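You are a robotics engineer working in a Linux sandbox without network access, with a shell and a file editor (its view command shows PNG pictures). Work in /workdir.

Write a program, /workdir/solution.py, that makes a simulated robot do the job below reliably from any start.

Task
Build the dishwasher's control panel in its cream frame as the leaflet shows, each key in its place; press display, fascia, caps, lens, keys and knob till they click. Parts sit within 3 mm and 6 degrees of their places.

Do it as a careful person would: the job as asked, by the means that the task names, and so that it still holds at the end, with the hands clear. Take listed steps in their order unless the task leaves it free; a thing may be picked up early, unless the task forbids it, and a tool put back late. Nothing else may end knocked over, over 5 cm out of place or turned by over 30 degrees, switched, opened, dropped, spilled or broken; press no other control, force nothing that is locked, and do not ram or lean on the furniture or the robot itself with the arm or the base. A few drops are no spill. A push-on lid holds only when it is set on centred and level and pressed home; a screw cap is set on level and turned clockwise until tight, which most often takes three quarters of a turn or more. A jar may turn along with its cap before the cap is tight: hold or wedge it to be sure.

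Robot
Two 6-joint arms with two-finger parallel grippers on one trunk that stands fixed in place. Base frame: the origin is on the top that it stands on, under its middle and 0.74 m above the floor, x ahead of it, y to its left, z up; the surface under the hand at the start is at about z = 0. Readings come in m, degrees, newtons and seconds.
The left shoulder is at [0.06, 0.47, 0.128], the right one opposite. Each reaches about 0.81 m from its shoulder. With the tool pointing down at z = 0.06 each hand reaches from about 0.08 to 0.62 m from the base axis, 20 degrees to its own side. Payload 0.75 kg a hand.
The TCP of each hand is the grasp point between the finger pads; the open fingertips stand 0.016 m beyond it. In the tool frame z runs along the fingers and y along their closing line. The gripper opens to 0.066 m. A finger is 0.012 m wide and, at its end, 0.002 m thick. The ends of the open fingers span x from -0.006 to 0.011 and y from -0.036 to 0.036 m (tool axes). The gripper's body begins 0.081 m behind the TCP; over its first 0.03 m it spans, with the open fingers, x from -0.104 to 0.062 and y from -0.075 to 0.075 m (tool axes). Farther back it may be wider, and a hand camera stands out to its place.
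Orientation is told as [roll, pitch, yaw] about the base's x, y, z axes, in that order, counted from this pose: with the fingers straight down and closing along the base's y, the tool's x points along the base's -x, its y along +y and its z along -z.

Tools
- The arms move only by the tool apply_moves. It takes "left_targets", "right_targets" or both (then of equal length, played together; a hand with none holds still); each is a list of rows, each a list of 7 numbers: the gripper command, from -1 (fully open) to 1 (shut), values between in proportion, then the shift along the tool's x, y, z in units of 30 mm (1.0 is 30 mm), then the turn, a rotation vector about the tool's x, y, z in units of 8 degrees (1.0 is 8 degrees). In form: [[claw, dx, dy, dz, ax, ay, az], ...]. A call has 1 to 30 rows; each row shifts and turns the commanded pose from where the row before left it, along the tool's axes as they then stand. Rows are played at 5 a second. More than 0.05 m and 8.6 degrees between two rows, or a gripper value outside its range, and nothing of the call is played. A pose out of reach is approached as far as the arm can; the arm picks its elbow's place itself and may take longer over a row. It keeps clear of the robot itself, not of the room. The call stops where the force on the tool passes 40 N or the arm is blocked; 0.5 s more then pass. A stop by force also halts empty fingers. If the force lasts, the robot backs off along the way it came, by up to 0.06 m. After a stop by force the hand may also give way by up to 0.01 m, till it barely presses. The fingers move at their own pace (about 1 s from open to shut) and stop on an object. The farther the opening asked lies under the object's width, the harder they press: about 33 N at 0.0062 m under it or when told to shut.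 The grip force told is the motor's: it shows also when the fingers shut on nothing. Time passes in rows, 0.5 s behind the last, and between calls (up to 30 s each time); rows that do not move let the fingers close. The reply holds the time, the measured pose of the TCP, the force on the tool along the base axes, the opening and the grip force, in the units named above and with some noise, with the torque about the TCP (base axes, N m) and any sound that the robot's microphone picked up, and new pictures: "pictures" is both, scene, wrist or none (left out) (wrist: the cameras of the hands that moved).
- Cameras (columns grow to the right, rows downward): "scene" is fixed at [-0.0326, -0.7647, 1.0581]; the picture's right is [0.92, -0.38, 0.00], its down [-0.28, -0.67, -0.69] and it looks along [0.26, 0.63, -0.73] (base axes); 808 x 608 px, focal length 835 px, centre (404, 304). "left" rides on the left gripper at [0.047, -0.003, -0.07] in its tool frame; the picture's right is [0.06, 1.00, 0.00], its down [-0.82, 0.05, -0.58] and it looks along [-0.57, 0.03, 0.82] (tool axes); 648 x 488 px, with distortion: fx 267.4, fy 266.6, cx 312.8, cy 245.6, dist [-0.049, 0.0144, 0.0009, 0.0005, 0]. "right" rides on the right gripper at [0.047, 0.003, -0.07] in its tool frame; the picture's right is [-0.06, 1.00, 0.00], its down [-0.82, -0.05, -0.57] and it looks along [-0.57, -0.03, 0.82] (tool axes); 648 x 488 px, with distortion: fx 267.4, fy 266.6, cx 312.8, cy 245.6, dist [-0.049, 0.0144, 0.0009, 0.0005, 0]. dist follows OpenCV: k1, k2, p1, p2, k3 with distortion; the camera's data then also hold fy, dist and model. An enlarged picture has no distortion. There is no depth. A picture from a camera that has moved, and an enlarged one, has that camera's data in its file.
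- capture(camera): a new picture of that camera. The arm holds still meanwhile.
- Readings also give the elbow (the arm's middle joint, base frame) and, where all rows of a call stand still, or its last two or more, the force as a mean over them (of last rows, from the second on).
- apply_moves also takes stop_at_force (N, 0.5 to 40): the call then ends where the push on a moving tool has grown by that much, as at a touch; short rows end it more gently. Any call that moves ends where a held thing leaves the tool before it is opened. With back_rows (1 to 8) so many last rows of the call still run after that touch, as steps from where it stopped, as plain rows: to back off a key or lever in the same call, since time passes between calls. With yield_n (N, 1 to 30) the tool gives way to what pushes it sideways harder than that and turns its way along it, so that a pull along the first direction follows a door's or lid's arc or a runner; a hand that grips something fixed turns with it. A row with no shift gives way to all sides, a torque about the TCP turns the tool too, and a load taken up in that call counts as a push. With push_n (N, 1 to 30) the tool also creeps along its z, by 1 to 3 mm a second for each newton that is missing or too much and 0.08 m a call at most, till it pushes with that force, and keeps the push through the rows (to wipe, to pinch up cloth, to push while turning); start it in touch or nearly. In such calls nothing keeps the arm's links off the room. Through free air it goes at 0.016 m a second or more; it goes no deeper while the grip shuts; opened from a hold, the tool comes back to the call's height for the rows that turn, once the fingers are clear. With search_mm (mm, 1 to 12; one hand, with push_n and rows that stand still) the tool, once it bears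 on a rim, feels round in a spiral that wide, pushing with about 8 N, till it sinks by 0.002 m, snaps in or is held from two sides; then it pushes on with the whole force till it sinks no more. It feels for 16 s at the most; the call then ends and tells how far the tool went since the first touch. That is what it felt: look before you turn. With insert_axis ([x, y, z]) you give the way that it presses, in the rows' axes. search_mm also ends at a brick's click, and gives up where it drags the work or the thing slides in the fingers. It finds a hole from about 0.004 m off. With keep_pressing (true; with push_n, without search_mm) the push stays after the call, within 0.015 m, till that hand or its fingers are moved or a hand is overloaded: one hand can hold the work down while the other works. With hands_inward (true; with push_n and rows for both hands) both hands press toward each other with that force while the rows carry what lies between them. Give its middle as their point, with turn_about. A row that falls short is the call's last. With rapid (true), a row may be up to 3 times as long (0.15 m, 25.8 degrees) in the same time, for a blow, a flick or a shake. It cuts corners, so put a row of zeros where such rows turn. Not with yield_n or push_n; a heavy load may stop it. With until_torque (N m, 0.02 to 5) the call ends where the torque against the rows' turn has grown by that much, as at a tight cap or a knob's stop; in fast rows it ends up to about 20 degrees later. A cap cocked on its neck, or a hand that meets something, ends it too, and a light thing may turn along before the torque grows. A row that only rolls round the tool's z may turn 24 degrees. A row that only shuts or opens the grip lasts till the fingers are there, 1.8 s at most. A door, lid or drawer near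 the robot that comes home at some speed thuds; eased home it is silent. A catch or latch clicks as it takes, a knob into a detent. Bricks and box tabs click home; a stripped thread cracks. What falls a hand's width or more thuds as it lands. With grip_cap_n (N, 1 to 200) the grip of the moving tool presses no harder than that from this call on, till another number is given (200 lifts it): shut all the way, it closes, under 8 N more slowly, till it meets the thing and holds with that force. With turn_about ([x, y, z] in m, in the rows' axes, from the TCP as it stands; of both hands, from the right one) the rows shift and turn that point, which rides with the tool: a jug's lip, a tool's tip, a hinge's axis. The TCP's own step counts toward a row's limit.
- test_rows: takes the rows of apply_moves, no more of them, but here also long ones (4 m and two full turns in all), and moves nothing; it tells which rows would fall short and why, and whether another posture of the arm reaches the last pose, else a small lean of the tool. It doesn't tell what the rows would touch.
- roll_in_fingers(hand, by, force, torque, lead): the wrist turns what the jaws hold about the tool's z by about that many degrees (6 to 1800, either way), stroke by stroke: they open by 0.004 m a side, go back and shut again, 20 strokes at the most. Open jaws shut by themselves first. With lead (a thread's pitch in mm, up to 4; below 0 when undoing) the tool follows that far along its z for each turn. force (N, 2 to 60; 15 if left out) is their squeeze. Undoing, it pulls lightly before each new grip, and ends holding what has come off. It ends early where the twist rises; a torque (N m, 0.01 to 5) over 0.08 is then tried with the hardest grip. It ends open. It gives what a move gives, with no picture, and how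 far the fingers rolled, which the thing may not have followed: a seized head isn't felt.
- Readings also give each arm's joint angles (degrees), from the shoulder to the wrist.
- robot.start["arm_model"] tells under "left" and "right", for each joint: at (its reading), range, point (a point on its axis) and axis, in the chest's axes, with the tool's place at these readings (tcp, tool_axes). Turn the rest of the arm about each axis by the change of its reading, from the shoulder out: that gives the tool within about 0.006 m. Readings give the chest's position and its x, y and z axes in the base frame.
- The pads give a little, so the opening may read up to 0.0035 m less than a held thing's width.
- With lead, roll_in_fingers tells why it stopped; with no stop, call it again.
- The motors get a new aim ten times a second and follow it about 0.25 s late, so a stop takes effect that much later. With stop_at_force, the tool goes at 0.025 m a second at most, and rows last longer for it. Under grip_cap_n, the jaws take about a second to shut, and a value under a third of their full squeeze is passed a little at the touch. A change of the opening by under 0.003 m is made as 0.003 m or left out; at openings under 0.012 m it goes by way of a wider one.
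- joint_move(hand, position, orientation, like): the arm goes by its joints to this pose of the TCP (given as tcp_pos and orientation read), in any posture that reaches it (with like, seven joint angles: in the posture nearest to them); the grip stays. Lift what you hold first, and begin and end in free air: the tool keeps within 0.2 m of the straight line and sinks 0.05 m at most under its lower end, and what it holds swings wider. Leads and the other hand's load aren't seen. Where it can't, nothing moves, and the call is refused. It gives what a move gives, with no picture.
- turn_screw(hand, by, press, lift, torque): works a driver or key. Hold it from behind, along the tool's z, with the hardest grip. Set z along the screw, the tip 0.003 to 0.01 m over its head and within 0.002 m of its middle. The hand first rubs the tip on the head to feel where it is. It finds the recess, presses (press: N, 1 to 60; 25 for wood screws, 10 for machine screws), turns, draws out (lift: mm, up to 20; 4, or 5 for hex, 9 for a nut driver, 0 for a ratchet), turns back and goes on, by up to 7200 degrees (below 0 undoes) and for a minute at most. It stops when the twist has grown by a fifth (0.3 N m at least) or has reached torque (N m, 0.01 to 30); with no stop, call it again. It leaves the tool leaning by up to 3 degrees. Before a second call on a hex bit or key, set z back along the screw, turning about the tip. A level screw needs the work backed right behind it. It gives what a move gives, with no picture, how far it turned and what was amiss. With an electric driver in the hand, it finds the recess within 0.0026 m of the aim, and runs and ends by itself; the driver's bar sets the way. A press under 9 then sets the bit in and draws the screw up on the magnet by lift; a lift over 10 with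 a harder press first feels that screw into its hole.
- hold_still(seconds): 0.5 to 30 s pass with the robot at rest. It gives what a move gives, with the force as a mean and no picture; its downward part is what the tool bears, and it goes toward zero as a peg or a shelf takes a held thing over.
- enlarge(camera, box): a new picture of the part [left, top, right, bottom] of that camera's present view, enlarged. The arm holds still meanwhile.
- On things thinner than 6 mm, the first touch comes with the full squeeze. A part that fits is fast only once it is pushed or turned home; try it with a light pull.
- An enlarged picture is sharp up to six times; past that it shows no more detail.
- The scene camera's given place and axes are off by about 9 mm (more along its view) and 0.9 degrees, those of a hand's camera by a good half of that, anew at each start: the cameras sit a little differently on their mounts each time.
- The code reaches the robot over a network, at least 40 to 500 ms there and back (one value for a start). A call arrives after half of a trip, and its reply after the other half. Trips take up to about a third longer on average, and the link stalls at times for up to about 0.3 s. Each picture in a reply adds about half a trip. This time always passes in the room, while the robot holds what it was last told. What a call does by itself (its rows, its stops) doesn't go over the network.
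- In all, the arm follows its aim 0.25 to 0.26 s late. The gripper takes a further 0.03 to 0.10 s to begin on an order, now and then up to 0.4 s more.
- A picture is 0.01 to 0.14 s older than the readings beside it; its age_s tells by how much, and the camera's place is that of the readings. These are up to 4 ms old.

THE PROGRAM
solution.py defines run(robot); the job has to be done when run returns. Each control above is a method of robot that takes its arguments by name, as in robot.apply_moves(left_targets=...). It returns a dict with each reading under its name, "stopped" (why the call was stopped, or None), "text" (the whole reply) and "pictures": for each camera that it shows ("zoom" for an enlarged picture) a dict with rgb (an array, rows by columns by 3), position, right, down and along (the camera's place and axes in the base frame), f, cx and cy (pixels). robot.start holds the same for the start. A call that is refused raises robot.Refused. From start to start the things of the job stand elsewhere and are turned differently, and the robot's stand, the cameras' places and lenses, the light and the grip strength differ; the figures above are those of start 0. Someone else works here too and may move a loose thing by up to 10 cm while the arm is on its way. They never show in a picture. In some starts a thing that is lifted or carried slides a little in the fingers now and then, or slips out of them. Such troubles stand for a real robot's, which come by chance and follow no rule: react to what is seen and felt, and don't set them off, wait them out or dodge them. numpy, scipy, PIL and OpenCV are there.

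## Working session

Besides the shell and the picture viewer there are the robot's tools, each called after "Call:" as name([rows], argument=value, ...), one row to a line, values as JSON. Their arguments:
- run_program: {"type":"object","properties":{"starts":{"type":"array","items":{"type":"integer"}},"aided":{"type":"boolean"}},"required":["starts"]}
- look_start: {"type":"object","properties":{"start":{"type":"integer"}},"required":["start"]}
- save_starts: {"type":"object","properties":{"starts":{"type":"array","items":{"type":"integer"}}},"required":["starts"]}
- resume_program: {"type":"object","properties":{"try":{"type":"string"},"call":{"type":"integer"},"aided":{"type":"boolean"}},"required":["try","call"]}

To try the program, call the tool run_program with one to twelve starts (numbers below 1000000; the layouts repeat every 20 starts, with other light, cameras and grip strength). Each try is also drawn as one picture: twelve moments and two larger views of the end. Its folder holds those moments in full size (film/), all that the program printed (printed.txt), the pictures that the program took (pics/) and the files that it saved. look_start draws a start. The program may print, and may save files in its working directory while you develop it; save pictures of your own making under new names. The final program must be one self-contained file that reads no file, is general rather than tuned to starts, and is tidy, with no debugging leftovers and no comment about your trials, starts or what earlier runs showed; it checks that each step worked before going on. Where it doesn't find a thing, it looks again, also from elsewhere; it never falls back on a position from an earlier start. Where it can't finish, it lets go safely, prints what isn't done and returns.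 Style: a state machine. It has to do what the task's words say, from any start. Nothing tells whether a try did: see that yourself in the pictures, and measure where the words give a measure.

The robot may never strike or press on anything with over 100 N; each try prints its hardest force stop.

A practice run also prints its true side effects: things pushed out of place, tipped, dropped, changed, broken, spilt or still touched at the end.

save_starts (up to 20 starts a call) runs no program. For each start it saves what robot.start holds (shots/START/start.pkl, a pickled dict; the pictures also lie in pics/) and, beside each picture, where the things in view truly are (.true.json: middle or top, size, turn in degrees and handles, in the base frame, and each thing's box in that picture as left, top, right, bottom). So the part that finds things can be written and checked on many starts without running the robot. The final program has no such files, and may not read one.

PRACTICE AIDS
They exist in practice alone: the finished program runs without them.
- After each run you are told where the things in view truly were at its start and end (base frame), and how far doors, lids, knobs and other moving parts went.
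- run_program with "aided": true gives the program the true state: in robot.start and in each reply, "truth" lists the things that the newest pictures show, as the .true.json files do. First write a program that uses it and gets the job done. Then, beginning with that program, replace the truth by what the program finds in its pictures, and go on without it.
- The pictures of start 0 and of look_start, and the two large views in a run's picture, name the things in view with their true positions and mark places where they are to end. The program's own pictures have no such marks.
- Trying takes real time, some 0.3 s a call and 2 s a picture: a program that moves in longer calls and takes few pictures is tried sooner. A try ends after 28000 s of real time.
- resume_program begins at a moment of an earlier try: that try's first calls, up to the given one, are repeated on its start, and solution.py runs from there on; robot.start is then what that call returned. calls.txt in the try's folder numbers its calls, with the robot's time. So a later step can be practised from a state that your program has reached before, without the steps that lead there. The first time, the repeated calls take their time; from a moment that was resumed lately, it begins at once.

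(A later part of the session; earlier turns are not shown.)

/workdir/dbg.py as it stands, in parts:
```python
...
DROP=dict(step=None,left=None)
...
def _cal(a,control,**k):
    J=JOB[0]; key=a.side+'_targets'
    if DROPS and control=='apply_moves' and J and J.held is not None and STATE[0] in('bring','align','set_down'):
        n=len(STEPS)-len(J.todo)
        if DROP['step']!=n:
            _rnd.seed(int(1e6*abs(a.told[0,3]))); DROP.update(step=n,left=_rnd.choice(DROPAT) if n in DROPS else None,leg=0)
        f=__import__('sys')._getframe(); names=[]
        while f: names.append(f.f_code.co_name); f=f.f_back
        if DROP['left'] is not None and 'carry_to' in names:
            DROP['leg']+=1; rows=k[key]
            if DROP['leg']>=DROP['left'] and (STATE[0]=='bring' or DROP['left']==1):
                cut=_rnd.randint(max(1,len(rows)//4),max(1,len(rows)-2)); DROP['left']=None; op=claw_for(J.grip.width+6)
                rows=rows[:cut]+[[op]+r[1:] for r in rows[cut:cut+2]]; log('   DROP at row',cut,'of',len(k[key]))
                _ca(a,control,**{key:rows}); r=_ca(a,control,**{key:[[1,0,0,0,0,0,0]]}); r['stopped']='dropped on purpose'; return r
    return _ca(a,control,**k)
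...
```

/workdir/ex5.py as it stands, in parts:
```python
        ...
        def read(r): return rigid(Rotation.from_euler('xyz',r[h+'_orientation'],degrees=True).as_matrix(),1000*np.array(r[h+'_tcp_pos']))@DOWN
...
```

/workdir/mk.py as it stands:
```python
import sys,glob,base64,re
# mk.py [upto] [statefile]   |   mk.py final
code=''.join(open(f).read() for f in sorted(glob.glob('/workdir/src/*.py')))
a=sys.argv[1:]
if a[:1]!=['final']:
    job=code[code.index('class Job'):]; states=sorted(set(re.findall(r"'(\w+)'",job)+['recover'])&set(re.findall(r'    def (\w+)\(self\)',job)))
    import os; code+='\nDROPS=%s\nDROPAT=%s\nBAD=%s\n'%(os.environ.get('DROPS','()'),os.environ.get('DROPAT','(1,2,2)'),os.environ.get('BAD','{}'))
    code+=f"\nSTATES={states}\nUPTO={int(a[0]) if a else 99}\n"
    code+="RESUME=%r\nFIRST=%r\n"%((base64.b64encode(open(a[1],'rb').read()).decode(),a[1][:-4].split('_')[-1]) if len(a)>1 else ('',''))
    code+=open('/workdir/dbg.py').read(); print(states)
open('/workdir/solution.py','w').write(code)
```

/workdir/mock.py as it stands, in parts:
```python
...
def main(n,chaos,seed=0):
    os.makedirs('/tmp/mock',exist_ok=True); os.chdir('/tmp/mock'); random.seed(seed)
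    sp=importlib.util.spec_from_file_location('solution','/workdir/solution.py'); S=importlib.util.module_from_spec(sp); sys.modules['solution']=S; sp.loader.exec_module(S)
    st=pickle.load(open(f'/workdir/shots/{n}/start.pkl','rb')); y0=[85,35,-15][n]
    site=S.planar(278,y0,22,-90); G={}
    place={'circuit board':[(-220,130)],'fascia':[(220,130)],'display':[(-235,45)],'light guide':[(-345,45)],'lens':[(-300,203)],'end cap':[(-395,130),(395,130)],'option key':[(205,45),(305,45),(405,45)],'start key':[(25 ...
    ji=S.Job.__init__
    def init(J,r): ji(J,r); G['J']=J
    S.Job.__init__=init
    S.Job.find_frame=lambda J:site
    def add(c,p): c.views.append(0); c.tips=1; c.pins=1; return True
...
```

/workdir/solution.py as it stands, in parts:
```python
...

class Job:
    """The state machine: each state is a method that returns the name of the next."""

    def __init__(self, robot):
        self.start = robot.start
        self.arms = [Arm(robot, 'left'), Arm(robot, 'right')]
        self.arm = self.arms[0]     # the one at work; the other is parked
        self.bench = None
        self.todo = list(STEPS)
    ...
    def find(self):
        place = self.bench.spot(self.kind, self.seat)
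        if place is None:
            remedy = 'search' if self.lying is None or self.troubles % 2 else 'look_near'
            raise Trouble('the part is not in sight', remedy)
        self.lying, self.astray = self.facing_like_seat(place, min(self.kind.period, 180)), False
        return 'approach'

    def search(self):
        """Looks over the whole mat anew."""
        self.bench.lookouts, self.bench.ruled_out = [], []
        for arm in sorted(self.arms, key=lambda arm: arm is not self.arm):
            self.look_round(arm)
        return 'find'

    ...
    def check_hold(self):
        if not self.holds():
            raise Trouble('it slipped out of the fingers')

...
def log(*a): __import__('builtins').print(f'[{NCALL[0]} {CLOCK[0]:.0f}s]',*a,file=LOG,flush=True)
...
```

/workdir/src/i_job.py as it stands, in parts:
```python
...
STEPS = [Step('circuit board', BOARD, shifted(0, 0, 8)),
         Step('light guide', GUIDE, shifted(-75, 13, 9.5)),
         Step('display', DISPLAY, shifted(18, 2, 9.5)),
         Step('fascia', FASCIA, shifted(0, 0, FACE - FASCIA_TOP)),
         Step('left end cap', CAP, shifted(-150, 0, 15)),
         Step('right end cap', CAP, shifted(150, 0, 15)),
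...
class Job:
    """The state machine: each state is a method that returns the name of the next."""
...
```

```bash
cd /workdir && python3 - <<'E'
s=open('dbg.py').read()
s=s.replace("cut=_rnd.randint(max(1,len(rows)//4),max(1,len(rows)-2)); DROP['left']=None;","cut=_rnd.randint(max(1,len(rows)-4 if OTHER else len(rows)//4),max(1,len(rows)-2)); DROP['left']=None; DROP['by']=(n,a.side);")
s+='''_st=Job.stances
def _stn(J,*places):
    r=_st(J,*places); by=DROP.get('by')
    if OTHER and by and by[0]==len(STEPS)-len(J.todo) and __import__('sys')._getframe(1).f_code.co_name=='choose_grip':
        r=list(r); return iter(sorted(r,key=lambda q:q[0].side==by[1]))
    return r
Job.stances=_stn
'''
open('dbg.py','w').write(s)
m=open('mk.py').read()
m=m.replace('''    code+=f"\\nSTATES''','''    code+='\\nOTHER=%s\\n'%os.environ.get('OTHER','0')\n    code+=f"\\nSTATES''')
open('mk.py','w').write(m)
E
OTHER=1 DROPS='(0,1,2,3)' DROPAT='(1,)' python3 mk.py 4 && python3 mock.py 012 0 2>&1 | tail -8
```

```text
['advance', 'align', 'approach', 'bring', 'check', 'feel', 'find', 'give_up', 'grasp', 'insert', 'look_near', 'park', 'press', 'recover', 'search', 'set_down', 'survey']
layout 1 clock 351 calls 222
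circuit board: dropped on purpose
STANCE right -> left
light guide: dropped on purpose
display: dropped on purpose
fascia: dropped on purpose
Not done: left end cap, right end cap, lens, On/Off key, Half key, Dry
layout 2 clock 359 calls 223
```

Call:
run_program(starts=[322,310,311,316,320,317], aided=true)

```text
start 322: the program ran to its end; ended at 662 s after 279 calls; force stops 1, the hardest at 40 N; side effects: none; picture: runs/033_start322/film.png
truly, at the start (base frame, m): circuit board middle [0.408, 0.205, 0.05], turned -90.0 degrees; light guide middle [0.323, 0.33, 0.028], turned -90.0 degrees; dial ring middle [0.485, -0.215, 0.025], turned -90.0 degrees; display module middle [0.323, 0.22, 0.028], turned -90.0 degrees; panel fascia middle [0.408, -0.235, 0.032], turned -90.0 degrees; end cap middle [0.408, 0.38, 0.031], turned -90.0 degrees; end cap middle [0.408, -0.41, 0.031], turned -90.0 degrees; display lens middle [0.481, 0.285, 0.027], turned -90.0 degrees; power key middle [0.323, -0.37, 0.029], turned -90.0 degrees; option key middle [0.323, -0.22, 0.029], turned -90.0 degrees; option key middle [0.323, -0.32, 0.029], turned -90.0 degrees; option key middle [0.323, -0.42, 0.029], turned -90.0 degrees; start key middle [0.323, -0.27, 0.029], turned -90.0 degrees; programme knob middle [0.485, -0.305, 0.031], turned -90.0 degrees; panel frame middle [0.278, -0.015, 0.033], turned -90.0 degrees; panel kit board middle [0.363, -0.015, 0.016], turned -90.0 degrees
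truly, at the end (base frame, m): circuit board middle [0.277, -0.015, 0.05], turned -90.0 degrees; light guide middle [0.287, 0.044, 0.04], turned -94.0 degrees; dial ring middle [0.485, -0.215, 0.025], turned -90.0 degrees; display module middle [0.323, 0.22, 0.028], turned -90.0 degrees; panel fascia middle [0.408, -0.235, 0.032], turned -90.0 degrees; end cap middle [0.408, 0.38, 0.031], turned -90.0 degrees; end cap middle [0.408, -0.41, 0.031], turned -90.0 degrees; display lens middle [0.481, 0.285, 0.027], turned -90.0 degrees; power key middle [0.323, -0.37, 0.029], turned -90.0 degrees; option key middle [0.323, -0.22, 0.029], turned -90.0 degrees; option key middle [0.323, -0.32, 0.029], turned -90.0 degrees; option key middle [0.323, -0.42, 0.029], turned -90.0 degrees; start key middle [0.323, -0.27, 0.029], turned -90.0 degrees; programme knob middle [0.485, -0.305, 0.031], turned -90.0 degrees
circuit board: dropped on purpose
STANCE right -> left
light guide: dropped on purpose
light guide: it may have slid in the fingers
light guide: it is not down in its place
light guide: the fingers did not get hold of it
light guide: the fingers did not get hold of it
light guide: stopped in row 12 (right hand): the held thing left the t
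light guide: the fingers cannot get at the part
light guide: stopped in row 4 (right hand): the force on the tool pass
light guide: the part is not in sight
Not done: light guide, display, fascia, left end cap, right end cap, l

start 310: the program ran to its end; ended at 612 s after 295 calls; force stops 0; side effects: none; picture: runs/033_start310/film.png
truly, at the start (base frame, m): circuit board middle [0.408, 0.205, 0.05], turned -90.0 degrees; light guide middle [0.323, 0.33, 0.028], turned -90.0 degrees; dial ring middle [0.485, -0.215, 0.025], turned -90.0 degrees; display module middle [0.323, 0.22, 0.028], turned -90.0 degrees; panel fascia middle [0.408, -0.235, 0.032], turned -90.0 degrees; end cap middle [0.408, 0.38, 0.031], turned -90.0 degrees; end cap middle [0.408, -0.41, 0.031], turned -90.0 degrees; display lens middle [0.481, 0.285, 0.027], turned -90.0 degrees; power key middle [0.323, -0.37, 0.029], turned -90.0 degrees; option key middle [0.323, -0.22, 0.029], turned -90.0 degrees; option key middle [0.323, -0.32, 0.029], turned -90.0 degrees; option key middle [0.323, -0.42, 0.029], turned -90.0 degrees; start key middle [0.323, -0.27, 0.029], turned -90.0 degrees; programme knob middle [0.485, -0.305, 0.031], turned -90.0 degrees; panel frame middle [0.278, -0.015, 0.033], turned -90.0 degrees; panel kit board middle [0.363, -0.015, 0.016], turned -90.0 degrees
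truly, at the end (base frame, m): circuit board middle [0.279, -0.014, 0.05], turned -90.0 degrees; dial ring middle [0.485, -0.215, 0.025], turned -90.0 degrees; display module middle [0.281, -0.032, 0.037], turned -90.0 degrees; panel fascia middle [0.278, -0.014, 0.049], turned -90.0 degrees; end cap middle [0.408, 0.38, 0.031], turned -90.0 degrees; end cap middle [0.408, -0.41, 0.031], turned -90.0 degrees; display lens middle [0.481, 0.285, 0.027], turned -90.0 degrees; power key middle [0.323, -0.37, 0.029], turned -90.0 degrees; option key middle [0.323, -0.22, 0.029], turned -90.0 degrees; option key middle [0.323, -0.32, 0.029], turned -90.0 degrees; option key middle [0.323, -0.42, 0.029], turned -90.0 degrees; start key middle [0.323, -0.27, 0.029], turned -90.0 degrees; programme knob middle [0.485, -0.305, 0.031], turned -90.0 degrees
circuit board: dropped on purpose
STANCE right -> left
light guide: dropped on purpose
light guide: it did not go in
display: dropped on purpose
fascia: dropped on purpose
Not done: left end cap, right end cap, lens, On/Off key, Half key, Dry

start 311: the program ran to its end; ended at 701 s after 300 calls; force stops 0; side effects: none; picture: runs/033_start311/film.png
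truly, at the start (base frame, m): circuit board middle [0.408, 0.205, 0.05], turned -90.0 degrees; light guide middle [0.323, 0.33, 0.028], turned -90.0 degrees; dial ring middle [0.485, -0.215, 0.025], turned -90.0 degrees; display module middle [0.323, 0.22, 0.028], turned -90.0 degrees; panel fascia middle [0.408, -0.235, 0.032], turned -90.0 degrees; end cap middle [0.408, 0.38, 0.031], turned -90.0 degrees; end cap middle [0.408, -0.41, 0.031], turned -90.0 degrees; display lens middle [0.481, 0.285, 0.027], turned -90.0 degrees; power key middle [0.323, -0.37, 0.029], turned -90.0 degrees; option key middle [0.323, -0.22, 0.029], turned -90.0 degrees; option key middle [0.323, -0.32, 0.029], turned -90.0 degrees; option key middle [0.323, -0.42, 0.029], turned -90.0 degrees; start key middle [0.323, -0.27, 0.029], turned -90.0 degrees; programme knob middle [0.485, -0.305, 0.031], turned -90.0 degrees; panel frame middle [0.278, -0.015, 0.033], turned -90.0 degrees; panel kit board middle [0.363, -0.015, 0.016], turned -90.0 degrees
truly, at the end (base frame, m): circuit board middle [0.278, -0.015, 0.05], turned -90.0 degrees; light guide middle [0.291, 0.06, 0.037], turned -90.0 degrees; dial ring middle [0.485, -0.215, 0.025], turned -90.0 degrees; display module middle [0.279, -0.033, 0.037], turned -90.0 degrees; panel fascia middle [0.278, -0.014, 0.049], turned -90.0 degrees; end cap middle [0.408, 0.38, 0.031], turned -90.0 degrees; end cap middle [0.408, -0.41, 0.031], turned -90.0 degrees; display lens middle [0.481, 0.285, 0.027], turned -90.0 degrees; power key middle [0.323, -0.37, 0.029], turned -90.0 degrees; option key middle [0.323, -0.22, 0.029], turned -90.0 degrees; option key middle [0.323, -0.32, 0.029], turned -90.0 degrees; option key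 middle [0.323, -0.42, 0.029], turned -90.0 degrees; start key middle [0.323, -0.27, 0.029], turned -90.0 degrees; programme knob middle [0.485, -0.305, 0.031], turned -90.0 degrees
circuit board: dropped on purpose
STANCE right -> left
light guide: dropped on purpose
light guide: it did not go in
display: dropped on purpose
fascia: dropped on purpose
Not done: left end cap, right end cap, lens, On/Off key, Half key, Dry

start 316: the program ran to its end; ended at 446 s after 252 calls; force stops 0; side effects: none; picture: runs/033_start316/film.png
truly, at the start (base frame, m): circuit board middle [0.408, 0.255, 0.05], turned -90.0 degrees; light guide middle [0.323, 0.38, 0.028], turned -90.0 degrees; dial ring middle [0.485, -0.165, 0.025], turned -90.0 degrees; display module middle [0.323, 0.27, 0.028], turned -90.0 degrees; panel fascia middle [0.408, -0.185, 0.032], turned -90.0 degrees; end cap middle [0.408, 0.43, 0.031], turned -90.0 degrees; end cap middle [0.408, -0.36, 0.031], turned -90.0 degrees; display lens middle [0.481, 0.335, 0.027], turned -90.0 degrees; power key middle [0.323, -0.32, 0.029], turned -90.0 degrees; option key middle [0.323, -0.17, 0.029], turned -90.0 degrees; option key middle [0.323, -0.27, 0.029], turned -90.0 degrees; option key middle [0.323, -0.37, 0.029], turned -90.0 degrees; start key middle [0.323, -0.22, 0.029], turned -90.0 degrees; programme knob middle [0.485, -0.255, 0.031], turned -90.0 degrees; panel frame middle [0.278, 0.035, 0.033], turned -90.0 degrees; panel kit board middle [0.363, 0.035, 0.016], turned -90.0 degrees
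truly, at the end (base frame, m): circuit board middle [0.277, 0.036, 0.05], turned -90.0 degrees; dial ring middle [0.485, -0.165, 0.025], turned -90.0 degrees; display module middle [0.279, 0.018, 0.037], turned -90.0 degrees; panel fascia middle [0.277, 0.036, 0.049], turned -90.0 degrees; end cap middle [0.408, 0.43, 0.031], turned -90.0 degrees; end cap middle [0.408, -0.36, 0.031], turned -90.0 degrees; display lens middle [0.481, 0.335, 0.027], turned -90.0 degrees; power key middle [0.323, -0.32, 0.029], turned -90.0 degrees; option key middle [0.323, -0.17, 0.029], turned -90.0 degrees; option key middle [0.323, -0.27, 0.029], turned -90.0 degrees; option key middle [0.323, -0.37, 0.029], turned -90.0 degrees; start key middle [0.323, -0.22, 0.029], turned -90.0 degrees; programme knob middle [0.485, -0.255, 0.031], turned -90.0 degrees
circuit board: dropped on purpose
STANCE right -> left
light guide: dropped on purpose
light guide: it may have slid in the fingers
display: dropped on purpose
fascia: dropped on purpose
Not done: left end cap, right end cap, lens, On/Off key, Half key, Dry

start 320: the program ran to its end; ended at 589 s after 258 calls; force stops 1, the hardest at 40 N; side effects: none; picture: runs/033_start320/film.png
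truly, at the start (base frame, m): circuit board middle [0.408, 0.305, 0.05], turned -90.0 degrees; light guide middle [0.323, 0.43, 0.028], turned -90.0 degrees; dial ring middle [0.485, -0.115, 0.025], turned -90.0 degrees; display module middle [0.323, 0.32, 0.028], turned -90.0 degrees; panel fascia middle [0.408, -0.135, 0.032], turned -90.0 degrees; end cap middle [0.408, 0.48, 0.031], turned -90.0 degrees; end cap middle [0.408, -0.31, 0.031], turned -90.0 degrees; display lens middle [0.481, 0.385, 0.027], turned -90.0 degrees; power key middle [0.323, -0.27, 0.029], turned -90.0 degrees; option key middle [0.323, -0.12, 0.029], turned -90.0 degrees; option key middle [0.323, -0.22, 0.029], turned -90.0 degrees; option key middle [0.323, -0.32, 0.029], turned -90.0 degrees; start key middle [0.323, -0.17, 0.029], turned -90.0 degrees; programme knob middle [0.485, -0.205, 0.031], turned -90.0 degrees; panel frame middle [0.278, 0.085, 0.033], turned -90.0 degrees; panel kit board middle [0.363, 0.085, 0.016], turned -90.0 degrees
truly, at the end (base frame, m): circuit board middle [0.279, 0.085, 0.05], turned -90.0 degrees; light guide middle [0.293, 0.161, 0.038], turned -90.0 degrees; display module middle [0.323, 0.32, 0.028], turned -90.0 degrees; panel fascia middle [0.408, -0.135, 0.032], turned -90.0 degrees; end cap middle [0.408, 0.48, 0.031], turned -90.0 degrees; end cap middle [0.408, -0.31, 0.031], turned -90.0 degrees; display lens middle [0.481, 0.385, 0.027], turned -90.0 degrees; power key middle [0.323, -0.27, 0.029], turned -90.0 degrees; option key middle [0.323, -0.12, 0.029], turned -90.0 degrees; option key middle [0.323, -0.22, 0.029], turned -90.0 degrees; option key middle [0.323, -0.32, 0.029], turned -90.0 degrees; start key middle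 [0.323, -0.17, 0.029], turned -90.0 degrees; programme knob middle [0.485, -0.205, 0.031], turned -90.0 degrees; panel frame middle [0.278, 0.085, 0.033], turned -90.0 degrees; panel kit board middle [0.363, 0.085, 0.016], turned -90.0 degrees
circuit board: dropped on purpose
light guide: the part is not where it was seen
light guide: dropped on purpose
light guide: the fingers did not get hold of it
light guide: it is not down in its place
light guide: the fingers do not feel it in its place
light guide: the part is not in sight
light guide: the part is not in sight
light guide: stopped in row 3 (left hand): the force on the tool passe
light guide: the part is not in sight
Not done: light guide, display, fascia, left end cap, right end cap, l

start 317: the program ran to its end; ended at 576 s after 274 calls; force stops 0; side effects: none; picture: runs/033_start317/film.png
truly, at the start (base frame, m): circuit board middle [0.408, 0.255, 0.05], turned -90.0 degrees; light guide middle [0.323, 0.38, 0.028], turned -90.0 degrees; dial ring middle [0.485, -0.165, 0.025], turned -90.0 degrees; display module middle [0.323, 0.27, 0.028], turned -90.0 degrees; panel fascia middle [0.408, -0.185, 0.032], turned -90.0 degrees; end cap middle [0.408, 0.43, 0.031], turned -90.0 degrees; end cap middle [0.408, -0.36, 0.031], turned -90.0 degrees; display lens middle [0.481, 0.335, 0.027], turned -90.0 degrees; power key middle [0.323, -0.32, 0.029], turned -90.0 degrees; option key middle [0.323, -0.17, 0.029], turned -90.0 degrees; option key middle [0.323, -0.27, 0.029], turned -90.0 degrees; option key middle [0.323, -0.37, 0.029], turned -90.0 degrees; start key middle [0.323, -0.22, 0.029], turned -90.0 degrees; programme knob middle [0.485, -0.255, 0.031],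 turned -90.0 degrees; panel frame middle [0.278, 0.035, 0.033], turned -90.0 degrees; panel kit board middle [0.363, 0.035, 0.016], turned -90.0 degrees
truly, at the end (base frame, m): circuit board middle [0.278, 0.035, 0.05], turned -90.0 degrees; dial ring middle [0.485, -0.165, 0.025], turned -90.0 degrees; display module middle [0.28, 0.017, 0.037], turned -90.0 degrees; panel fascia middle [0.278, 0.035, 0.049], turned -90.0 degrees; end cap middle [0.408, 0.43, 0.031], turned -90.0 degrees; end cap middle [0.408, -0.36, 0.031], turned -90.0 degrees; power key middle [0.323, -0.32, 0.029], turned -90.0 degrees; option key middle [0.323, -0.17, 0.029], turned -90.0 degrees; option key middle [0.323, -0.27, 0.029], turned -90.0 degrees; option key middle [0.323, -0.37, 0.029], turned -90.0 degrees; start key middle [0.323, -0.22, 0.029], turned -90.0 degrees; programme knob middle [0.485, -0.255, 0.031], turned -90.0 degrees
circuit board: dropped on purpose
STANCE right -> left
light guide: the part is not where it was seen
light guide: dropped on purpose
display: dropped on purpose
fascia: dropped on purpose
Not done: left end cap, right end cap, lens, On/Off key, Half key, Dry
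```

```bash
cd /workdir && cat lv.py; for s in 322 320; do echo == $s; awk '/FIND light guide/{f=1} f' runs/033_start$s/log.txt | grep -v -e ' play ' -e 'fit ' -e colour | cut -c1-150 | head -75; done
```

```text
# lv.py RUN_startS from_regex to_regex [p]  compact log
import sys,re
on=False; grp=[]; out=[]
def flush():
    if grp:
        sh=lambda l:float(re.search(r'share=([\d.]+)',l).group(1))
        out.append(grp[0]); b=max(grp,key=sh)
        if sh(b)>sh(grp[0])+0.02: out.append(b.replace('fit part','  best  '))
        grp.clear()
last=None
for l in open('runs/%s/log.txt'%sys.argv[1].replace('_','_start')):
    if re.search(sys.argv[2],l): on=True
    elif on and re.search(sys.argv[3],l): break
    if not on: continue
    l=re.sub(r' +',' ',re.sub(r'^\[(\d+) \d+s\]',r'\1',l.rstrip())).replace('[ ','[').replace(' ]',']')
    if 'fit part' in l: grp.append(l); continue
    flush()
    if 'colour' in l or ('play' in l and len(sys.argv)<5) or ('fit built' in l and float(re.search(r'share=([\d.]+)',l).group(1))>0.75): continue
    if 'TRUE' in l:
        if l.split('TRUE')[1]==last: continue
        last=l.split('TRUE')[1]
    out.append(l)
flush(); print('\n'.join(re.sub(r'(\d\.\d)\d',r'\1',o) if 'share' not in o else o for o in out))
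== 322
[100 213s] FIND light guide left
[100 213s] APPROACH light guide left
[103 230s]    LOST [-345.   45.    6.] yaw 0 tilt 0
[103 230s] GRASP light guide left
[105 235s]    MAT seen 0.7 felt 0.3 [-2.4  1.  12.1]
[107 238s] BRING light guide left
[107 238s]    DROP at row 15 of 17
[109 243s] PRINT light guide: dropped on purpose
[109 243s] RECOVER light guide left
[109 243s] LOOK_NEAR light guide left
[112 247s]    LOST [-75.  55.   5.] yaw -2 tilt 90
[116 252s]    HUNT (array([-75.54,  58.19,   6.23]), 'yaw -2 tilt 14') 4s
[116 252s] APPROACH light guide left
[118 266s]    MISS 10 [  0.76  -1.93 -10.29]
[119 266s] GRASP light guide right
[127 279s] BRING light guide right
[129 281s]    TRUE -4.0 47.0 foot 23.5 top 34.5 yaw -0.0 tilt 92
[129 281s]    EST [-4.09 48.33 24.13  0.13  2.07  0.  ] held [ 0.69 -0.21 -0.18 -0.26  1.6  -0.21]
[130 284s] ALIGN light guide right
[131 284s]    TRUE 1.0 -4.0 foot 23.5 top 38.5 yaw -0.0 tilt 92
[131 284s] PRINT light guide: it may have slid in the fingers
[131 284s] BRING light guide right
[133 287s]    TRUE 10.0 54.0 foot 29.5 top 43.5 yaw -1.0 tilt 92
[133 287s]    EST [10.05 55.76 23.9   0.62 -5.35 -0.79] held [ 0.15  0.08 -7.99  0.16 -4.   -0.38]
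[134 290s] ALIGN light guide right
[135 290s]    TRUE 0.0 -5.0 foot 33.5 top 47.5 yaw 1.0 tilt 91
[135 290s]    EST [-1.27 -3.21 27.6   0.48  0.13  0.49] held [ 0.09  0.13 -8.05  0.49 -3.8  -0.4 ]
[137 293s]    TRUE 2.0 0.0 foot 19.5 top 33.5 yaw -0.0 tilt 91
[137 293s]    EST [ 0.57  1.85 13.11  0.7  -0.01 -0.13] held [ 0.16  0.21 -7.87  0.84 -3.87 -0.35]
[144 305s] INSERT light guide right
[148 311s] CHECK light guide right
[150 313s]    TRUE 1.0 0.0 foot -0.5 top 14.5 yaw 1.0 tilt 79
[150 313s] FEEL light guide right
[156 323s]    FELT 3.6
[164 340s]    FELT 5.3
[170 355s]    FELT 3.4
[176 369s]    FELT 5.5
[182 384s]    FELT 2.8
[186 391s]    FELT 5.4
[187 392s] PRINT light guide: it is not down in its place
[187 392s] LOOK_NEAR light guide right
[190 396s]    LOST [-64.  11.  17.] yaw -1 tilt 80
[194 401s]    HUNT (array([-64.15,  13.24,  16.03]), 'yaw -1 tilt 17') 17s
[194 401s] APPROACH light guide right
[196 424s] GRASP light guide right
[207 442s] PRINT light guide: the fingers did not get hold of it
[207 442s] RECOVER light guide right
[207 442s] LOOK_NEAR light guide right
[214 451s]    HUNT (array([-64.24,  13.72,  17.08]), 'yaw -1 tilt 11') 4s
[214 451s] APPROACH light guide right
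[216 460s] GRASP light guide right
[225 475s] PRINT light guide: the fingers did not get hold of it
[225 475s] RECOVER light guide right
[225 475s] LOOK_NEAR light guide right
[228 479s]    LOST [-63.  12.  18.] yaw 1 tilt 56
[232 485s]    HUNT (array([-64.05,  14.4 ,  16.73]), 'yaw 2 tilt 52') 16s
[232 485s] APPROACH light guide right
[234 509s] GRASP light guide right
[245 527s] BRING light guide right
[246 530s]    SAYS stopped in row 12 (right hand): the held thing left the tool; 
[246 530s] PRINT light guide: stopped in row 12 (right hand): the held thing left the tool
[246 530s] RECOVER light guide right
[246 530s] LOOK_NEAR light guide right
[247 532s]    MISS 9 [ 0.46 -2.01 -8.91]
[250 540s]    LOST [-58.   9.  18.] yaw -4 tilt 55
[254 545s]    HUNT (array([-86.84,  24.68,   8.13]), 'yaw -1 tilt 17') 18s
[254 545s] APPROACH light guide left
[254 545s] PRINT light guide: the fingers cannot get at the part
[254 545s] LOOK_NEAR light guide left
[260 574s]    HUNT (array([-58.9 ,  10.67,  16.92]), 'yaw -5 tilt 28') 18s
[260 574s] APPROACH light guide left
[263 600s] GRASP light guide right
[267 607s]    MISS 15 [ 9.9  -0.44 11.8 ]
[268 609s]    MISS 15 [ 9.81 -0.23 11.5 ]
[269 610s]    MISS 15 [ 9.61 -0.14 11.4 ]
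== 320
[94 164s] FIND light guide left
[94 164s] APPROACH light guide left
[97 183s]    LOST [-303.  -42.    6.] yaw 0 tilt 0
[97 183s] PRINT light guide: the part is not where it was seen
[97 183s] LOOK_NEAR light guide left
[104 191s]    HUNT None 19s
[104 191s] FIND light guide left
[104 191s] APPROACH light guide left
[106 226s] GRASP light guide left
[108 229s]    MAT seen 0.6 felt 0.8 [-4.5  1.7 14.1]
[113 236s] BRING light guide left
[113 236s]    DROP at row 13 of 17
[115 241s] PRINT light guide: dropped on purpose
[115 241s] RECOVER light guide left
[115 241s] LOOK_NEAR light guide left
[118 244s]    LOST [-97.  40.   6.] yaw -7 tilt 180
[122 249s]    HUNT (array([-98.46,  39.44,   6.21]), 'yaw -7 tilt 3') 18s
[122 249s] APPROACH light guide left
[124 273s] GRASP light guide left
[129 281s] PRINT light guide: the fingers did not get hold of it
[129 281s] RECOVER light guide left
[129 281s] LOOK_NEAR light guide left
[132 284s]    LOST [-97.  40.   6.] yaw -6 tilt 180
[136 288s]    HUNT (array([-98.44,  39.32,   5.96]), 'yaw -7 tilt 9') 4s
[136 288s] APPROACH light guide left
[138 297s] GRASP light guide left
[144 306s] BRING light guide left
[146 308s]    TRUE 1.0 48.0 foot 24.5 top 38.5 yaw -0.0 tilt 175
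[146 308s]    EST [ 0.37 48.74 27.54 -0.22  0.8  -0.23] held [-0.48  0.21  1.12  0.03  0.4   0.05]
[147 310s] ALIGN light guide left
[148 310s]    TRUE 1.0 1.0 foot 24.5 top 38.5 yaw -0.0 tilt 174
[148 310s]    EST [-0.25  1.35 27.9   0.33 -0.04 -0.44] held [-0.49  0.34  1.08  0.27  0.34 -0.17]
[150 312s]    TRUE 0.0 -1.0 foot 5.5 top 19.5 yaw -0.0 tilt 175
[150 312s]    EST [-0.51 -0.86  8.83 -0.61  0.03 -0.11] held [-0.37  0.3   1.12 -0.08  0.25 -0.05]
[153 317s] INSERT light guide left
[157 322s] CHECK light guide left
[159 324s]    TRUE 1.0 0.0 foot 0.5 top 11.5 yaw -0.0 tilt 180
[159 324s] FEEL light guide left
[163 329s]    FELT 3.7
[169 342s]    FELT 3.7
[176 357s]    FELT 3.4
[182 370s]    FELT 3.6
[188 383s]    FELT 4.2
[193 391s]    FELT 4.4
[194 392s] PRINT light guide: it is not down in its place
[194 392s] LOOK_NEAR light guide left
[197 395s]    LOST [-75.  12.  15.] yaw 0 tilt 136
[201 400s]    HUNT None 17s
[201 400s] FEEL light guide left
[205 425s]    FELT 4.1
[212 440s] PRINT light guide: the fingers do not feel it in its place
[212 440s] LOOK_NEAR light guide left
[215 443s]    LOST [-76.  14.  16.] yaw 0 tilt 158
[219 448s]    HUNT None 16s
[219 448s] FIND light guide left
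[219 448s] PRINT light guide: the part is not in sight
[219 448s] SEARCH light guide left
[236 498s] FIND light guide right
[236 498s] PRINT light guide: the part is not in sight
[236 498s] LOOK_NEAR light guide right
[243 519s]    HUNT (array([-76.09,  14.2 ,  17.3 ]), 'yaw -0 tilt 21') 17s
[243 519s] APPROACH light guide left
[245 542s] GRASP light guide left
[250 549s]    SAYS stopped in row 3 (left hand): the force on the tool passed its limit at 40 N ; 
[250 549s] PRINT light guide: stopped in row 3 (left hand): the force on the tool passed its limit at 40 N (the readings are from after the stop)
[250 549s] RECOVER light guide left
[250 549s] LOOK_NEAR light guide left
[253 552s]    LOST [-76.  15.  16.] yaw 0 tilt 158
[257 557s]    HUNT None 18s
[257 557s] FIND light guide left
[257 557s] PRINT light guide: the part is not in sight
[257 557s] GIVE_UP light guide left
[257 557s] PARK light guide left
[258 590s] PRINT Not done: light guide, display, fascia, left end cap, right end cap, lens, On/Off key, Half key, Dry key, Delay key, Start key, dial 
[258 590s] friction [array([0.08, 0.64, 0.29, 0.08, 0.03, 0.06]), array([0.08, 0.62, 0.3 , 0.08, 0.06, 0.05])]
```

```bash
cd /workdir && python3 - <<'E'
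import glob,re,os
n=0;ev=0
for d in sorted(glob.glob('runs/0*')):
    sol=open(d+'/solution.py').read() if os.path.exists(d+'/solution.py') else ''
    if 'class Job' not in sol or not os.path.exists(d+'/printed.txt'): continue
    p=open(d+'/printed.txt').read()
    if 'on purpose' in p or re.search(r"BAD=\{\d",sol) or re.search(r"RESUME='\w",sol): continue
    m=re.search(r'UPTO=(\d+)',sol)
    if m and int(m.group(1))<14: continue
    n+=1
    L=[l[:32] for l in p.split('\n') if 'left the t' in l or 'slipped out' in l]
    fin='built' in p
    if L or not fin:
        t=''
        if os.path.exists(d+'/log.txt'):
            lg=open(d+'/log.txt').read()
            t=[re.search(r'tilt (\d+)',lg[x.end():][lg[x.end():].find('LOST'):]).group(1) for x in re.finditer(r'PRINT.*(left the tool|slipped out)',lg) if 'LOST' in lg[x.end():]]
        print(d[5:],L,t,'OK' if fin else 'FAIL '+p.strip().split('\n')[-1][:40])
print(n)
E
```

```text
011_start0 ['circuit board: it slipped out of'] [] FAIL circuit board: it slipped out of the fin
011_start1 [] [] FAIL circuit board: it did not go in
012_start0 [] [] FAIL Delay key: the fingers did not get hold 
012_start1 [] [] FAIL light guide: it did not go in
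012_start2 [] [] FAIL circuit board: the right camera cannot m
013_start0 []  FAIL Refused: row 1 steps farther than a row 
013_start2 []  FAIL <run_path>.Trouble: the left hand cannot
014_start2 []  FAIL 
015_start0 [] [] FAIL TypeError: can't multiply sequence by no
015_start1 [] [] FAIL TypeError: can't multiply sequence by no
015_start2 [] [] FAIL TypeError: can't multiply sequence by no
015_start3 [] [] FAIL TypeError: can't multiply sequence by no
015_start4 [] [] FAIL TypeError: can't multiply sequence by no
015_start5 [] [] FAIL TypeError: can't multiply sequence by noTraceback (most recent call last):
  File "<stdin>", line 17, in <module>
AttributeError: 'NoneType' object has no attribute 'group'
```

```bash
cd /workdir && python3 - <<'E'
import glob,re,os
n=0
for d in sorted(glob.glob('runs/0*')):
    if int(d[5:8])<18: continue
    sol=open(d+'/solution.py').read() if os.path.exists(d+'/solution.py') else ''
    if 'class Job' not in sol or not os.path.exists(d+'/printed.txt'): continue
    p=open(d+'/printed.txt').read()
    if 'on purpose' in p or re.search(r"BAD=\{\d",sol) or re.search(r"RESUME='\w",sol): continue
    m=re.search(r'UPTO=(\d+)',sol)
    if m and int(m.group(1))<14: continue
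    n+=1
    L=[l[:32] for l in p.split('\n') if 'left the t' in l or 'slipped out' in l]
    fin='built' in p
    if L or not fin:
        t=[]
        if os.path.exists(d+'/log.txt'):
            lg=open(d+'/log.txt').read()
            for x in re.finditer(r'PRINT.*(left the tool|slipped out)',lg):
                q=re.search(r'(?:LOST|TRUE).*tilt (\d+)',lg[x.end():]); t.append(q and q.group(1))
        print(d[5:],L,t,'OK' if fin else 'FAIL '+p.strip().split('\n')[-1][:40])
print(n)
E
```

```text
018_start6 [] [] FAIL Not done: fascia, left end cap, right en
021_start21 [] [] FAIL Not done: Delay key, Start key, dial rin
026_start200 ['lens: stopped in row 7 (left han'] [] OK
026_start206 ['circuit board: stopped in row 1 '] [] OK
027_start203 ['lens: stopped in row 13 (left ha'] ['0'] OK
028_start212 ['circuit board: stopped in row 7 '] ['23'] OK
028_start216 ['circuit board: stopped in row 5 '] ['0'] OK
030_start238 ['fascia: stopped in row 6 (right '] ['0'] OK
030_start242 ['lens: stopped in row 9 (left han'] ['0'] OK
031_start305 ['lens: stopped in row 19 (left ha'] [] OK
032_start322 ['circuit board: stopped in row 1 ', 'circuit board: stopped in row 5 '] [] FAIL Not done: circuit board, light guide, di
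032_start326 ['fascia: stopped in row 7 (right '] [] OK
95
```

```bash
cd /workdir && OTHER=1 DROPS='(0,3,5,6,11,12,13)' DROPAT='(1,1,2)' python3 mk.py 14 && python3 mock.py 012 0 2>&1 | tail -3
```

```text
['advance', 'align', 'approach', 'bring', 'check', 'feel', 'find', 'give_up', 'grasp', 'insert', 'look_near', 'park', 'press', 'recover', 'search', 'set_down', 'survey']
knob: dropped on purpose
The panel is built.
layout 2 clock 724 calls 477
```

Call:
run_program(starts=[322,315,318,319,325,327], aided=true)

```text
start 322: the program ran to its end; ended at 1221 s after 663 calls; force stops 1, the hardest at 40 N; side effects: none; picture: runs/034_start322/film.png
truly, at the start (base frame, m): circuit board middle [0.408, 0.205, 0.05], turned -90.0 degrees; light guide middle [0.323, 0.33, 0.028], turned -90.0 degrees; dial ring middle [0.485, -0.215, 0.025], turned -90.0 degrees; display module middle [0.323, 0.22, 0.028], turned -90.0 degrees; panel fascia middle [0.408, -0.235, 0.032], turned -90.0 degrees; end cap middle [0.408, 0.38, 0.031], turned -90.0 degrees; end cap middle [0.408, -0.41, 0.031], turned -90.0 degrees; display lens middle [0.481, 0.285, 0.027], turned -90.0 degrees; power key middle [0.323, -0.37, 0.029], turned -90.0 degrees; option key middle [0.323, -0.22, 0.029], turned -90.0 degrees; option key middle [0.323, -0.32, 0.029], turned -90.0 degrees; option key middle [0.323, -0.42, 0.029], turned -90.0 degrees; start key middle [0.323, -0.27, 0.029], turned -90.0 degrees; programme knob middle [0.485, -0.305, 0.031], turned -90.0 degrees; panel frame middle [0.278, -0.015, 0.033], turned -90.0 degrees; panel kit board middle [0.363, -0.015, 0.016], turned -90.0 degrees
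truly, at the end (base frame, m): circuit board middle [0.277, -0.016, 0.05], turned -90.0 degrees; dial ring middle [0.277, -0.126, 0.057], turned -91.0 degrees; display module middle [0.279, -0.034, 0.037], turned -90.0 degrees; panel fascia middle [0.278, -0.016, 0.049], turned -90.0 degrees; end cap middle [0.278, 0.135, 0.046], turned -90.0 degrees; end cap middle [0.278, -0.166, 0.046], turned -90.0 degrees; display lens middle [0.28, -0.034, 0.052], turned -90.0 degrees; power key middle [0.269, 0.103, 0.054], turned -90.0 degrees; option key middle [0.269, 0.072, 0.054], turned -91.0 degrees; option key middle [0.269, 0.046, 0.054], turned -89.0 degrees; option key middle [0.269, 0.02, 0.054], turned -90.0 degrees; start key middle [0.269, -0.086, 0.054], turned 90.0 degrees; programme knob middle [0.277, -0.126, 0.07], turned -89.0 degrees
circuit board: dropped on purpose
fascia: dropped on purpose
fascia: it does not seem to sit in its place
right end cap: dropped on purpose
lens: dropped on purpose
lens: it did not click
Start key: dropped on purpose
Start key: it does not seem to sit in its place
dial ring: dropped on purpose
dial ring: it does not seem to sit in its place
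knob: dropped on purpose
The panel is built.

start 315: the program ran to its end; ended at 1254 s after 687 calls; force stops 0; side effects: none; picture: runs/034_start315/film.png
truly, at the start (base frame, m): circuit board middle [0.408, 0.205, 0.05], turned -90.0 degrees; light guide middle [0.323, 0.33, 0.028], turned -90.0 degrees; dial ring middle [0.485, -0.215, 0.025], turned -90.0 degrees; display module middle [0.323, 0.22, 0.028], turned -90.0 degrees; panel fascia middle [0.408, -0.235, 0.032], turned -90.0 degrees; end cap middle [0.408, 0.38, 0.031], turned -90.0 degrees; end cap middle [0.408, -0.41, 0.031], turned -90.0 degrees; display lens middle [0.481, 0.285, 0.027], turned -90.0 degrees; power key middle [0.323, -0.37, 0.029], turned -90.0 degrees; option key middle [0.323, -0.22, 0.029], turned -90.0 degrees; option key middle [0.323, -0.32, 0.029], turned -90.0 degrees; option key middle [0.323, -0.42, 0.029], turned -90.0 degrees; start key middle [0.323, -0.27, 0.029], turned -90.0 degrees; programme knob middle [0.485, -0.305, 0.031], turned -90.0 degrees; panel frame middle [0.278, -0.015, 0.033], turned -90.0 degrees; panel kit board middle [0.363, -0.015, 0.016], turned -90.0 degrees
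truly, at the end (base frame, m): circuit board middle [0.277, -0.016, 0.05], turned -90.0 degrees; dial ring middle [0.277, -0.126, 0.057], turned -89.0 degrees; display module middle [0.28, -0.034, 0.037], turned -90.0 degrees; panel fascia middle [0.277, -0.015, 0.049], turned -90.0 degrees; end cap middle [0.277, 0.135, 0.046], turned -89.0 degrees; end cap middle [0.277, -0.166, 0.046], turned -90.0 degrees; display lens middle [0.279, -0.033, 0.052], turned -90.0 degrees; power key middle [0.268, 0.104, 0.054], turned -90.0 degrees; option key middle [0.268, 0.073, 0.054], turned -90.0 degrees; option key middle [0.268, 0.047, 0.054], turned -90.0 degrees; option key middle [0.268, 0.021, 0.054], turned -90.0 degrees; start key middle [0.269, -0.085, 0.054], turned -89.0 degrees; programme knob middle [0.278, -0.126, 0.07], turned -90.0 degrees
circuit board: dropped on purpose
STANCE right -> left
fascia: dropped on purpose
fascia: it does not seem to sit in its place
right end cap: dropped on purpose
lens: dropped on purpose
Start key: dropped on purpose
dial ring: dropped on purpose
knob: dropped on purpose
The panel is built.

start 318: the program ran to its end; ended at 994 s after 416 calls; force stops 7, the hardest at 44 N; side effects: none; picture: runs/034_start318/film.png
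truly, at the start (base frame, m): circuit board middle [0.408, 0.255, 0.05], turned -90.0 degrees; light guide middle [0.323, 0.38, 0.028], turned -90.0 degrees; dial ring middle [0.485, -0.165, 0.025], turned -90.0 degrees; display module middle [0.323, 0.27, 0.028], turned -90.0 degrees; panel fascia middle [0.408, -0.185, 0.032], turned -90.0 degrees; end cap middle [0.408, 0.43, 0.031], turned -90.0 degrees; end cap middle [0.408, -0.36, 0.031], turned -90.0 degrees; display lens middle [0.481, 0.335, 0.027], turned -90.0 degrees; power key middle [0.323, -0.32, 0.029], turned -90.0 degrees; option key middle [0.323, -0.17, 0.029], turned -90.0 degrees; option key middle [0.323, -0.27, 0.029], turned -90.0 degrees; option key middle [0.323, -0.37, 0.029], turned -90.0 degrees; start key middle [0.323, -0.22, 0.029], turned -90.0 degrees; programme knob middle [0.485, -0.255, 0.031], turned -90.0 degrees; panel frame middle [0.278, 0.035, 0.033], turned -90.0 degrees; panel kit board middle [0.363, 0.035, 0.016], turned -90.0 degrees
truly, at the end (base frame, m): circuit board middle [0.277, 0.033, 0.05], turned -90.0 degrees; dial ring middle [0.484, -0.168, 0.025], turned -90.0 degrees; display module middle [0.279, 0.015, 0.037], turned -90.0 degrees; panel fascia middle [0.278, 0.033, 0.049], turned -90.0 degrees; end cap middle [0.277, 0.183, 0.046], turned -90.0 degrees; end cap middle [0.301, -0.117, 0.052], turned -90.0 degrees; display lens middle [0.479, 0.332, 0.027], turned -90.0 degrees; power key middle [0.323, -0.323, 0.029], turned -90.0 degrees; option key middle [0.322, -0.173, 0.029], turned -90.0 degrees; option key middle [0.323, -0.273, 0.029], turned -90.0 degrees; option key middle [0.323, -0.373, 0.029], turned -90.0 degrees; start key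 middle [0.322, -0.223, 0.029], turned -90.0 degrees; programme knob middle [0.485, -0.258, 0.031], turned -90.0 degrees
circuit board: dropped on purpose
STANCE right -> left
fascia: dropped on purpose
fascia: it does not seem to sit in its place
fascia: the fingers do not feel it in its place
right end cap: dropped on purpose
right end cap: it does not seem to sit in its place
right end cap: it did not click
right end cap: it did not click
right end cap: it did not click
right end cap: it did not click
right end cap: it did not click
right end cap: it did not click
right end cap: it did not click
Not done: right end cap, lens, On/Off key, Half key, Dry key, Delay ke

start 319: the program ran to its end; ended at 858 s after 387 calls; force stops 0; side effects: none; picture: runs/034_start319/film.png
truly, at the start (base frame, m): circuit board middle [0.408, 0.255, 0.05], turned -90.0 degrees; light guide middle [0.323, 0.38, 0.028], turned -90.0 degrees; dial ring middle [0.485, -0.165, 0.025], turned -90.0 degrees; display module middle [0.323, 0.27, 0.028], turned -90.0 degrees; panel fascia middle [0.408, -0.185, 0.032], turned -90.0 degrees; end cap middle [0.408, 0.43, 0.031], turned -90.0 degrees; end cap middle [0.408, -0.36, 0.031], turned -90.0 degrees; power key middle [0.323, -0.32, 0.029], turned -90.0 degrees; option key middle [0.323, -0.17, 0.029], turned -90.0 degrees; option key middle [0.323, -0.27, 0.029], turned -90.0 degrees; option key middle [0.323, -0.37, 0.029], turned -90.0 degrees; start key middle [0.323, -0.22, 0.029], turned -90.0 degrees; programme knob middle [0.485, -0.255, 0.031], turned -90.0 degrees; panel frame middle [0.278, 0.035, 0.033], turned -90.0 degrees; panel kit board middle [0.363, 0.035, 0.016], turned -90.0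 degrees; panel leaflet middle [0.638, 0.035, 0.133], turned -90.0 degrees
truly, at the end (base frame, m): circuit board middle [0.277, 0.035, 0.05], turned -90.0 degrees; dial ring middle [0.485, -0.165, 0.025], turned -90.0 degrees; display module middle [0.279, 0.017, 0.037], turned -90.0 degrees; panel fascia middle [0.278, 0.036, 0.049], turned -90.0 degrees; end cap middle [0.278, 0.186, 0.046], turned -90.0 degrees; end cap middle [0.319, -0.116, 0.045], turned -88.0 degrees; display lens middle [0.481, 0.335, 0.027], turned -90.0 degrees; power key middle [0.323, -0.32, 0.029], turned -90.0 degrees; option key middle [0.323, -0.17, 0.029], turned -90.0 degrees; option key middle [0.323, -0.27, 0.029], turned -90.0 degrees; option key middle [0.323, -0.37, 0.029], turned -90.0 degrees; start key middle [0.323, -0.22, 0.029], turned -90.0 degrees; programme knob middle [0.485, -0.255, 0.031], turned -90.0 degrees
circuit board: dropped on purpose
circuit board: it does not seem to sit in its place
STANCE right -> left
fascia: dropped on purpose
fascia: it does not seem to sit in its place
left end cap: the part is not where it was seen
right end cap: dropped on purpose
right end cap: it does not seem to sit in its place
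right end cap: the fingers do not feel it in its place
right end cap: the part is not where it was seen
right end cap: the part is not in sight
right end cap: the part is not in sight
right end cap: the part is not where it was seen
right end cap: the part is not in sight
right end cap: the part is not where it was seen
Not done: right end cap, lens, On/Off key, Half key, Dry key, Delay ke

start 325: the program ran to its end; ended at 1247 s after 757 calls; force stops 1, the hardest at 40 N; side effects: none; picture: runs/034_start325/film.png
truly, at the start (base frame, m): circuit board middle [0.408, 0.305, 0.05], turned -90.0 degrees; light guide middle [0.323, 0.43, 0.028], turned -90.0 degrees; dial ring middle [0.485, -0.115, 0.025], turned -90.0 degrees; display module middle [0.323, 0.32, 0.028], turned -90.0 degrees; panel fascia middle [0.408, -0.135, 0.032], turned -90.0 degrees; end cap middle [0.408, 0.48, 0.031], turned -90.0 degrees; end cap middle [0.408, -0.31, 0.031], turned -90.0 degrees; display lens middle [0.481, 0.385, 0.027], turned -90.0 degrees; power key middle [0.323, -0.27, 0.029], turned -90.0 degrees; option key middle [0.323, -0.12, 0.029], turned -90.0 degrees; option key middle [0.323, -0.22, 0.029], turned -90.0 degrees; option key middle [0.323, -0.32, 0.029], turned -90.0 degrees; start key middle [0.323, -0.17, 0.029], turned -90.0 degrees; programme knob middle [0.485, -0.205, 0.031], turned -90.0 degrees; panel frame middle [0.278, 0.085, 0.033], turned -90.0 degrees; panel kit board middle [0.363, 0.085, 0.016], turned -90.0 degrees
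truly, at the end (base frame, m): circuit board middle [0.278, 0.085, 0.05], turned -90.0 degrees; dial ring middle [0.278, -0.024, 0.057], turned -90.0 degrees; panel fascia middle [0.278, 0.086, 0.049], turned -90.0 degrees; end cap middle [0.278, 0.236, 0.046], turned -90.0 degrees; end cap middle [0.278, -0.065, 0.046], turned -90.0 degrees; display lens middle [0.28, 0.068, 0.052], turned -90.0 degrees; power key middle [0.269, 0.205, 0.054], turned -90.0 degrees; option key middle [0.269, 0.174, 0.054], turned -90.0 degrees; option key middle [0.269, 0.148, 0.054], turned -90.0 degrees; option key middle [0.269, 0.122, 0.054], turned -89.0 degrees; start key middle [0.269, 0.016, 0.054], turned -90.0 degrees; programme knob middle [0.278, -0.025, 0.07], turned -90.0 degrees; panel frame middle [0.278, 0.086, 0.033], turned -90.0 degrees; panel kit board middle [0.363, 0.085, 0.016], turned -90.0 degrees
circuit board: dropped on purpose
circuit board: it does not seem to sit in its place
fascia: dropped on purpose
right end cap: dropped on purpose
right end cap: it may have slid in the fingers
right end cap: it may have slid in the fingers
lens: dropped on purpose
lens: it did not click
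Start key: dropped on purpose
Start key: it does not seem to sit in its place
dial ring: dropped on purpose
knob: dropped on purpose
The panel is built.

start 327: the program ran to its end; ended at 1070 s after 499 calls; force stops 5, the hardest at 41 N; side effects: none; picture: runs/034_start327/film.png
truly, at the start (base frame, m): circuit board middle [0.408, 0.305, 0.05], turned -90.0 degrees; light guide middle [0.323, 0.43, 0.028], turned -90.0 degrees; dial ring middle [0.485, -0.115, 0.025], turned -90.0 degrees; display module middle [0.323, 0.32, 0.028], turned -90.0 degrees; panel fascia middle [0.408, -0.135, 0.032], turned -90.0 degrees; end cap middle [0.408, 0.48, 0.031], turned -90.0 degrees; end cap middle [0.408, -0.31, 0.031], turned -90.0 degrees; display lens middle [0.481, 0.385, 0.027], turned -90.0 degrees; power key middle [0.323, -0.27, 0.029], turned -90.0 degrees; option key middle [0.323, -0.12, 0.029], turned -90.0 degrees; option key middle [0.323, -0.22, 0.029], turned -90.0 degrees; option key middle [0.323, -0.32, 0.029], turned -90.0 degrees; start key middle [0.323, -0.17, 0.029], turned -90.0 degrees; programme knob middle [0.485, -0.205, 0.031], turned -90.0 degrees; panel frame middle [0.278, 0.085, 0.033], turned -90.0 degrees; panel kit board middle [0.363, 0.085, 0.016], turned -90.0 degrees
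truly, at the end (base frame, m): circuit board middle [0.277, 0.086, 0.05], turned -90.0 degrees; dial ring middle [0.484, -0.114, 0.025], turned -90.0 degrees; display module middle [0.279, 0.068, 0.037], turned -90.0 degrees; panel fascia middle [0.277, 0.086, 0.049], turned -90.0 degrees; end cap middle [0.278, 0.236, 0.046], turned -90.0 degrees; end cap middle [0.277, -0.065, 0.046], turned -90.0 degrees; display lens middle [0.279, 0.065, 0.055], turned -90.0 degrees; power key middle [0.321, -0.269, 0.029], turned -90.0 degrees; option key middle [0.322, -0.119, 0.029], turned -90.0 degrees; option key middle [0.322, -0.219, 0.029], turned -90.0 degrees; option key middle [0.321, -0.319, 0.029], turned -90.0 degrees; start key middle [0.322, -0.169, 0.029], turned -90.0 degrees; programme knob middle [0.484, -0.204, 0.031], turned -90.0 degrees; panel frame middle [0.277, 0.086, 0.033], turned -90.0 degrees; panel kit board middle [0.362, 0.086, 0.016], turned -90.0 degrees
circuit board: dropped on purpose
fascia: dropped on purpose
left end cap: it may have slid in the fingers
right end cap: dropped on purpose
lens: dropped on purpose
lens: it does not seem to sit in its place
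lens: it did not go in
lens: it did not go in
lens: it did not click
lens: it did not click
lens: it did not click
lens: it did not click
lens: it did not click
Not done: lens, On/Off key, Half key, Dry key, Delay key, Start key, d
```

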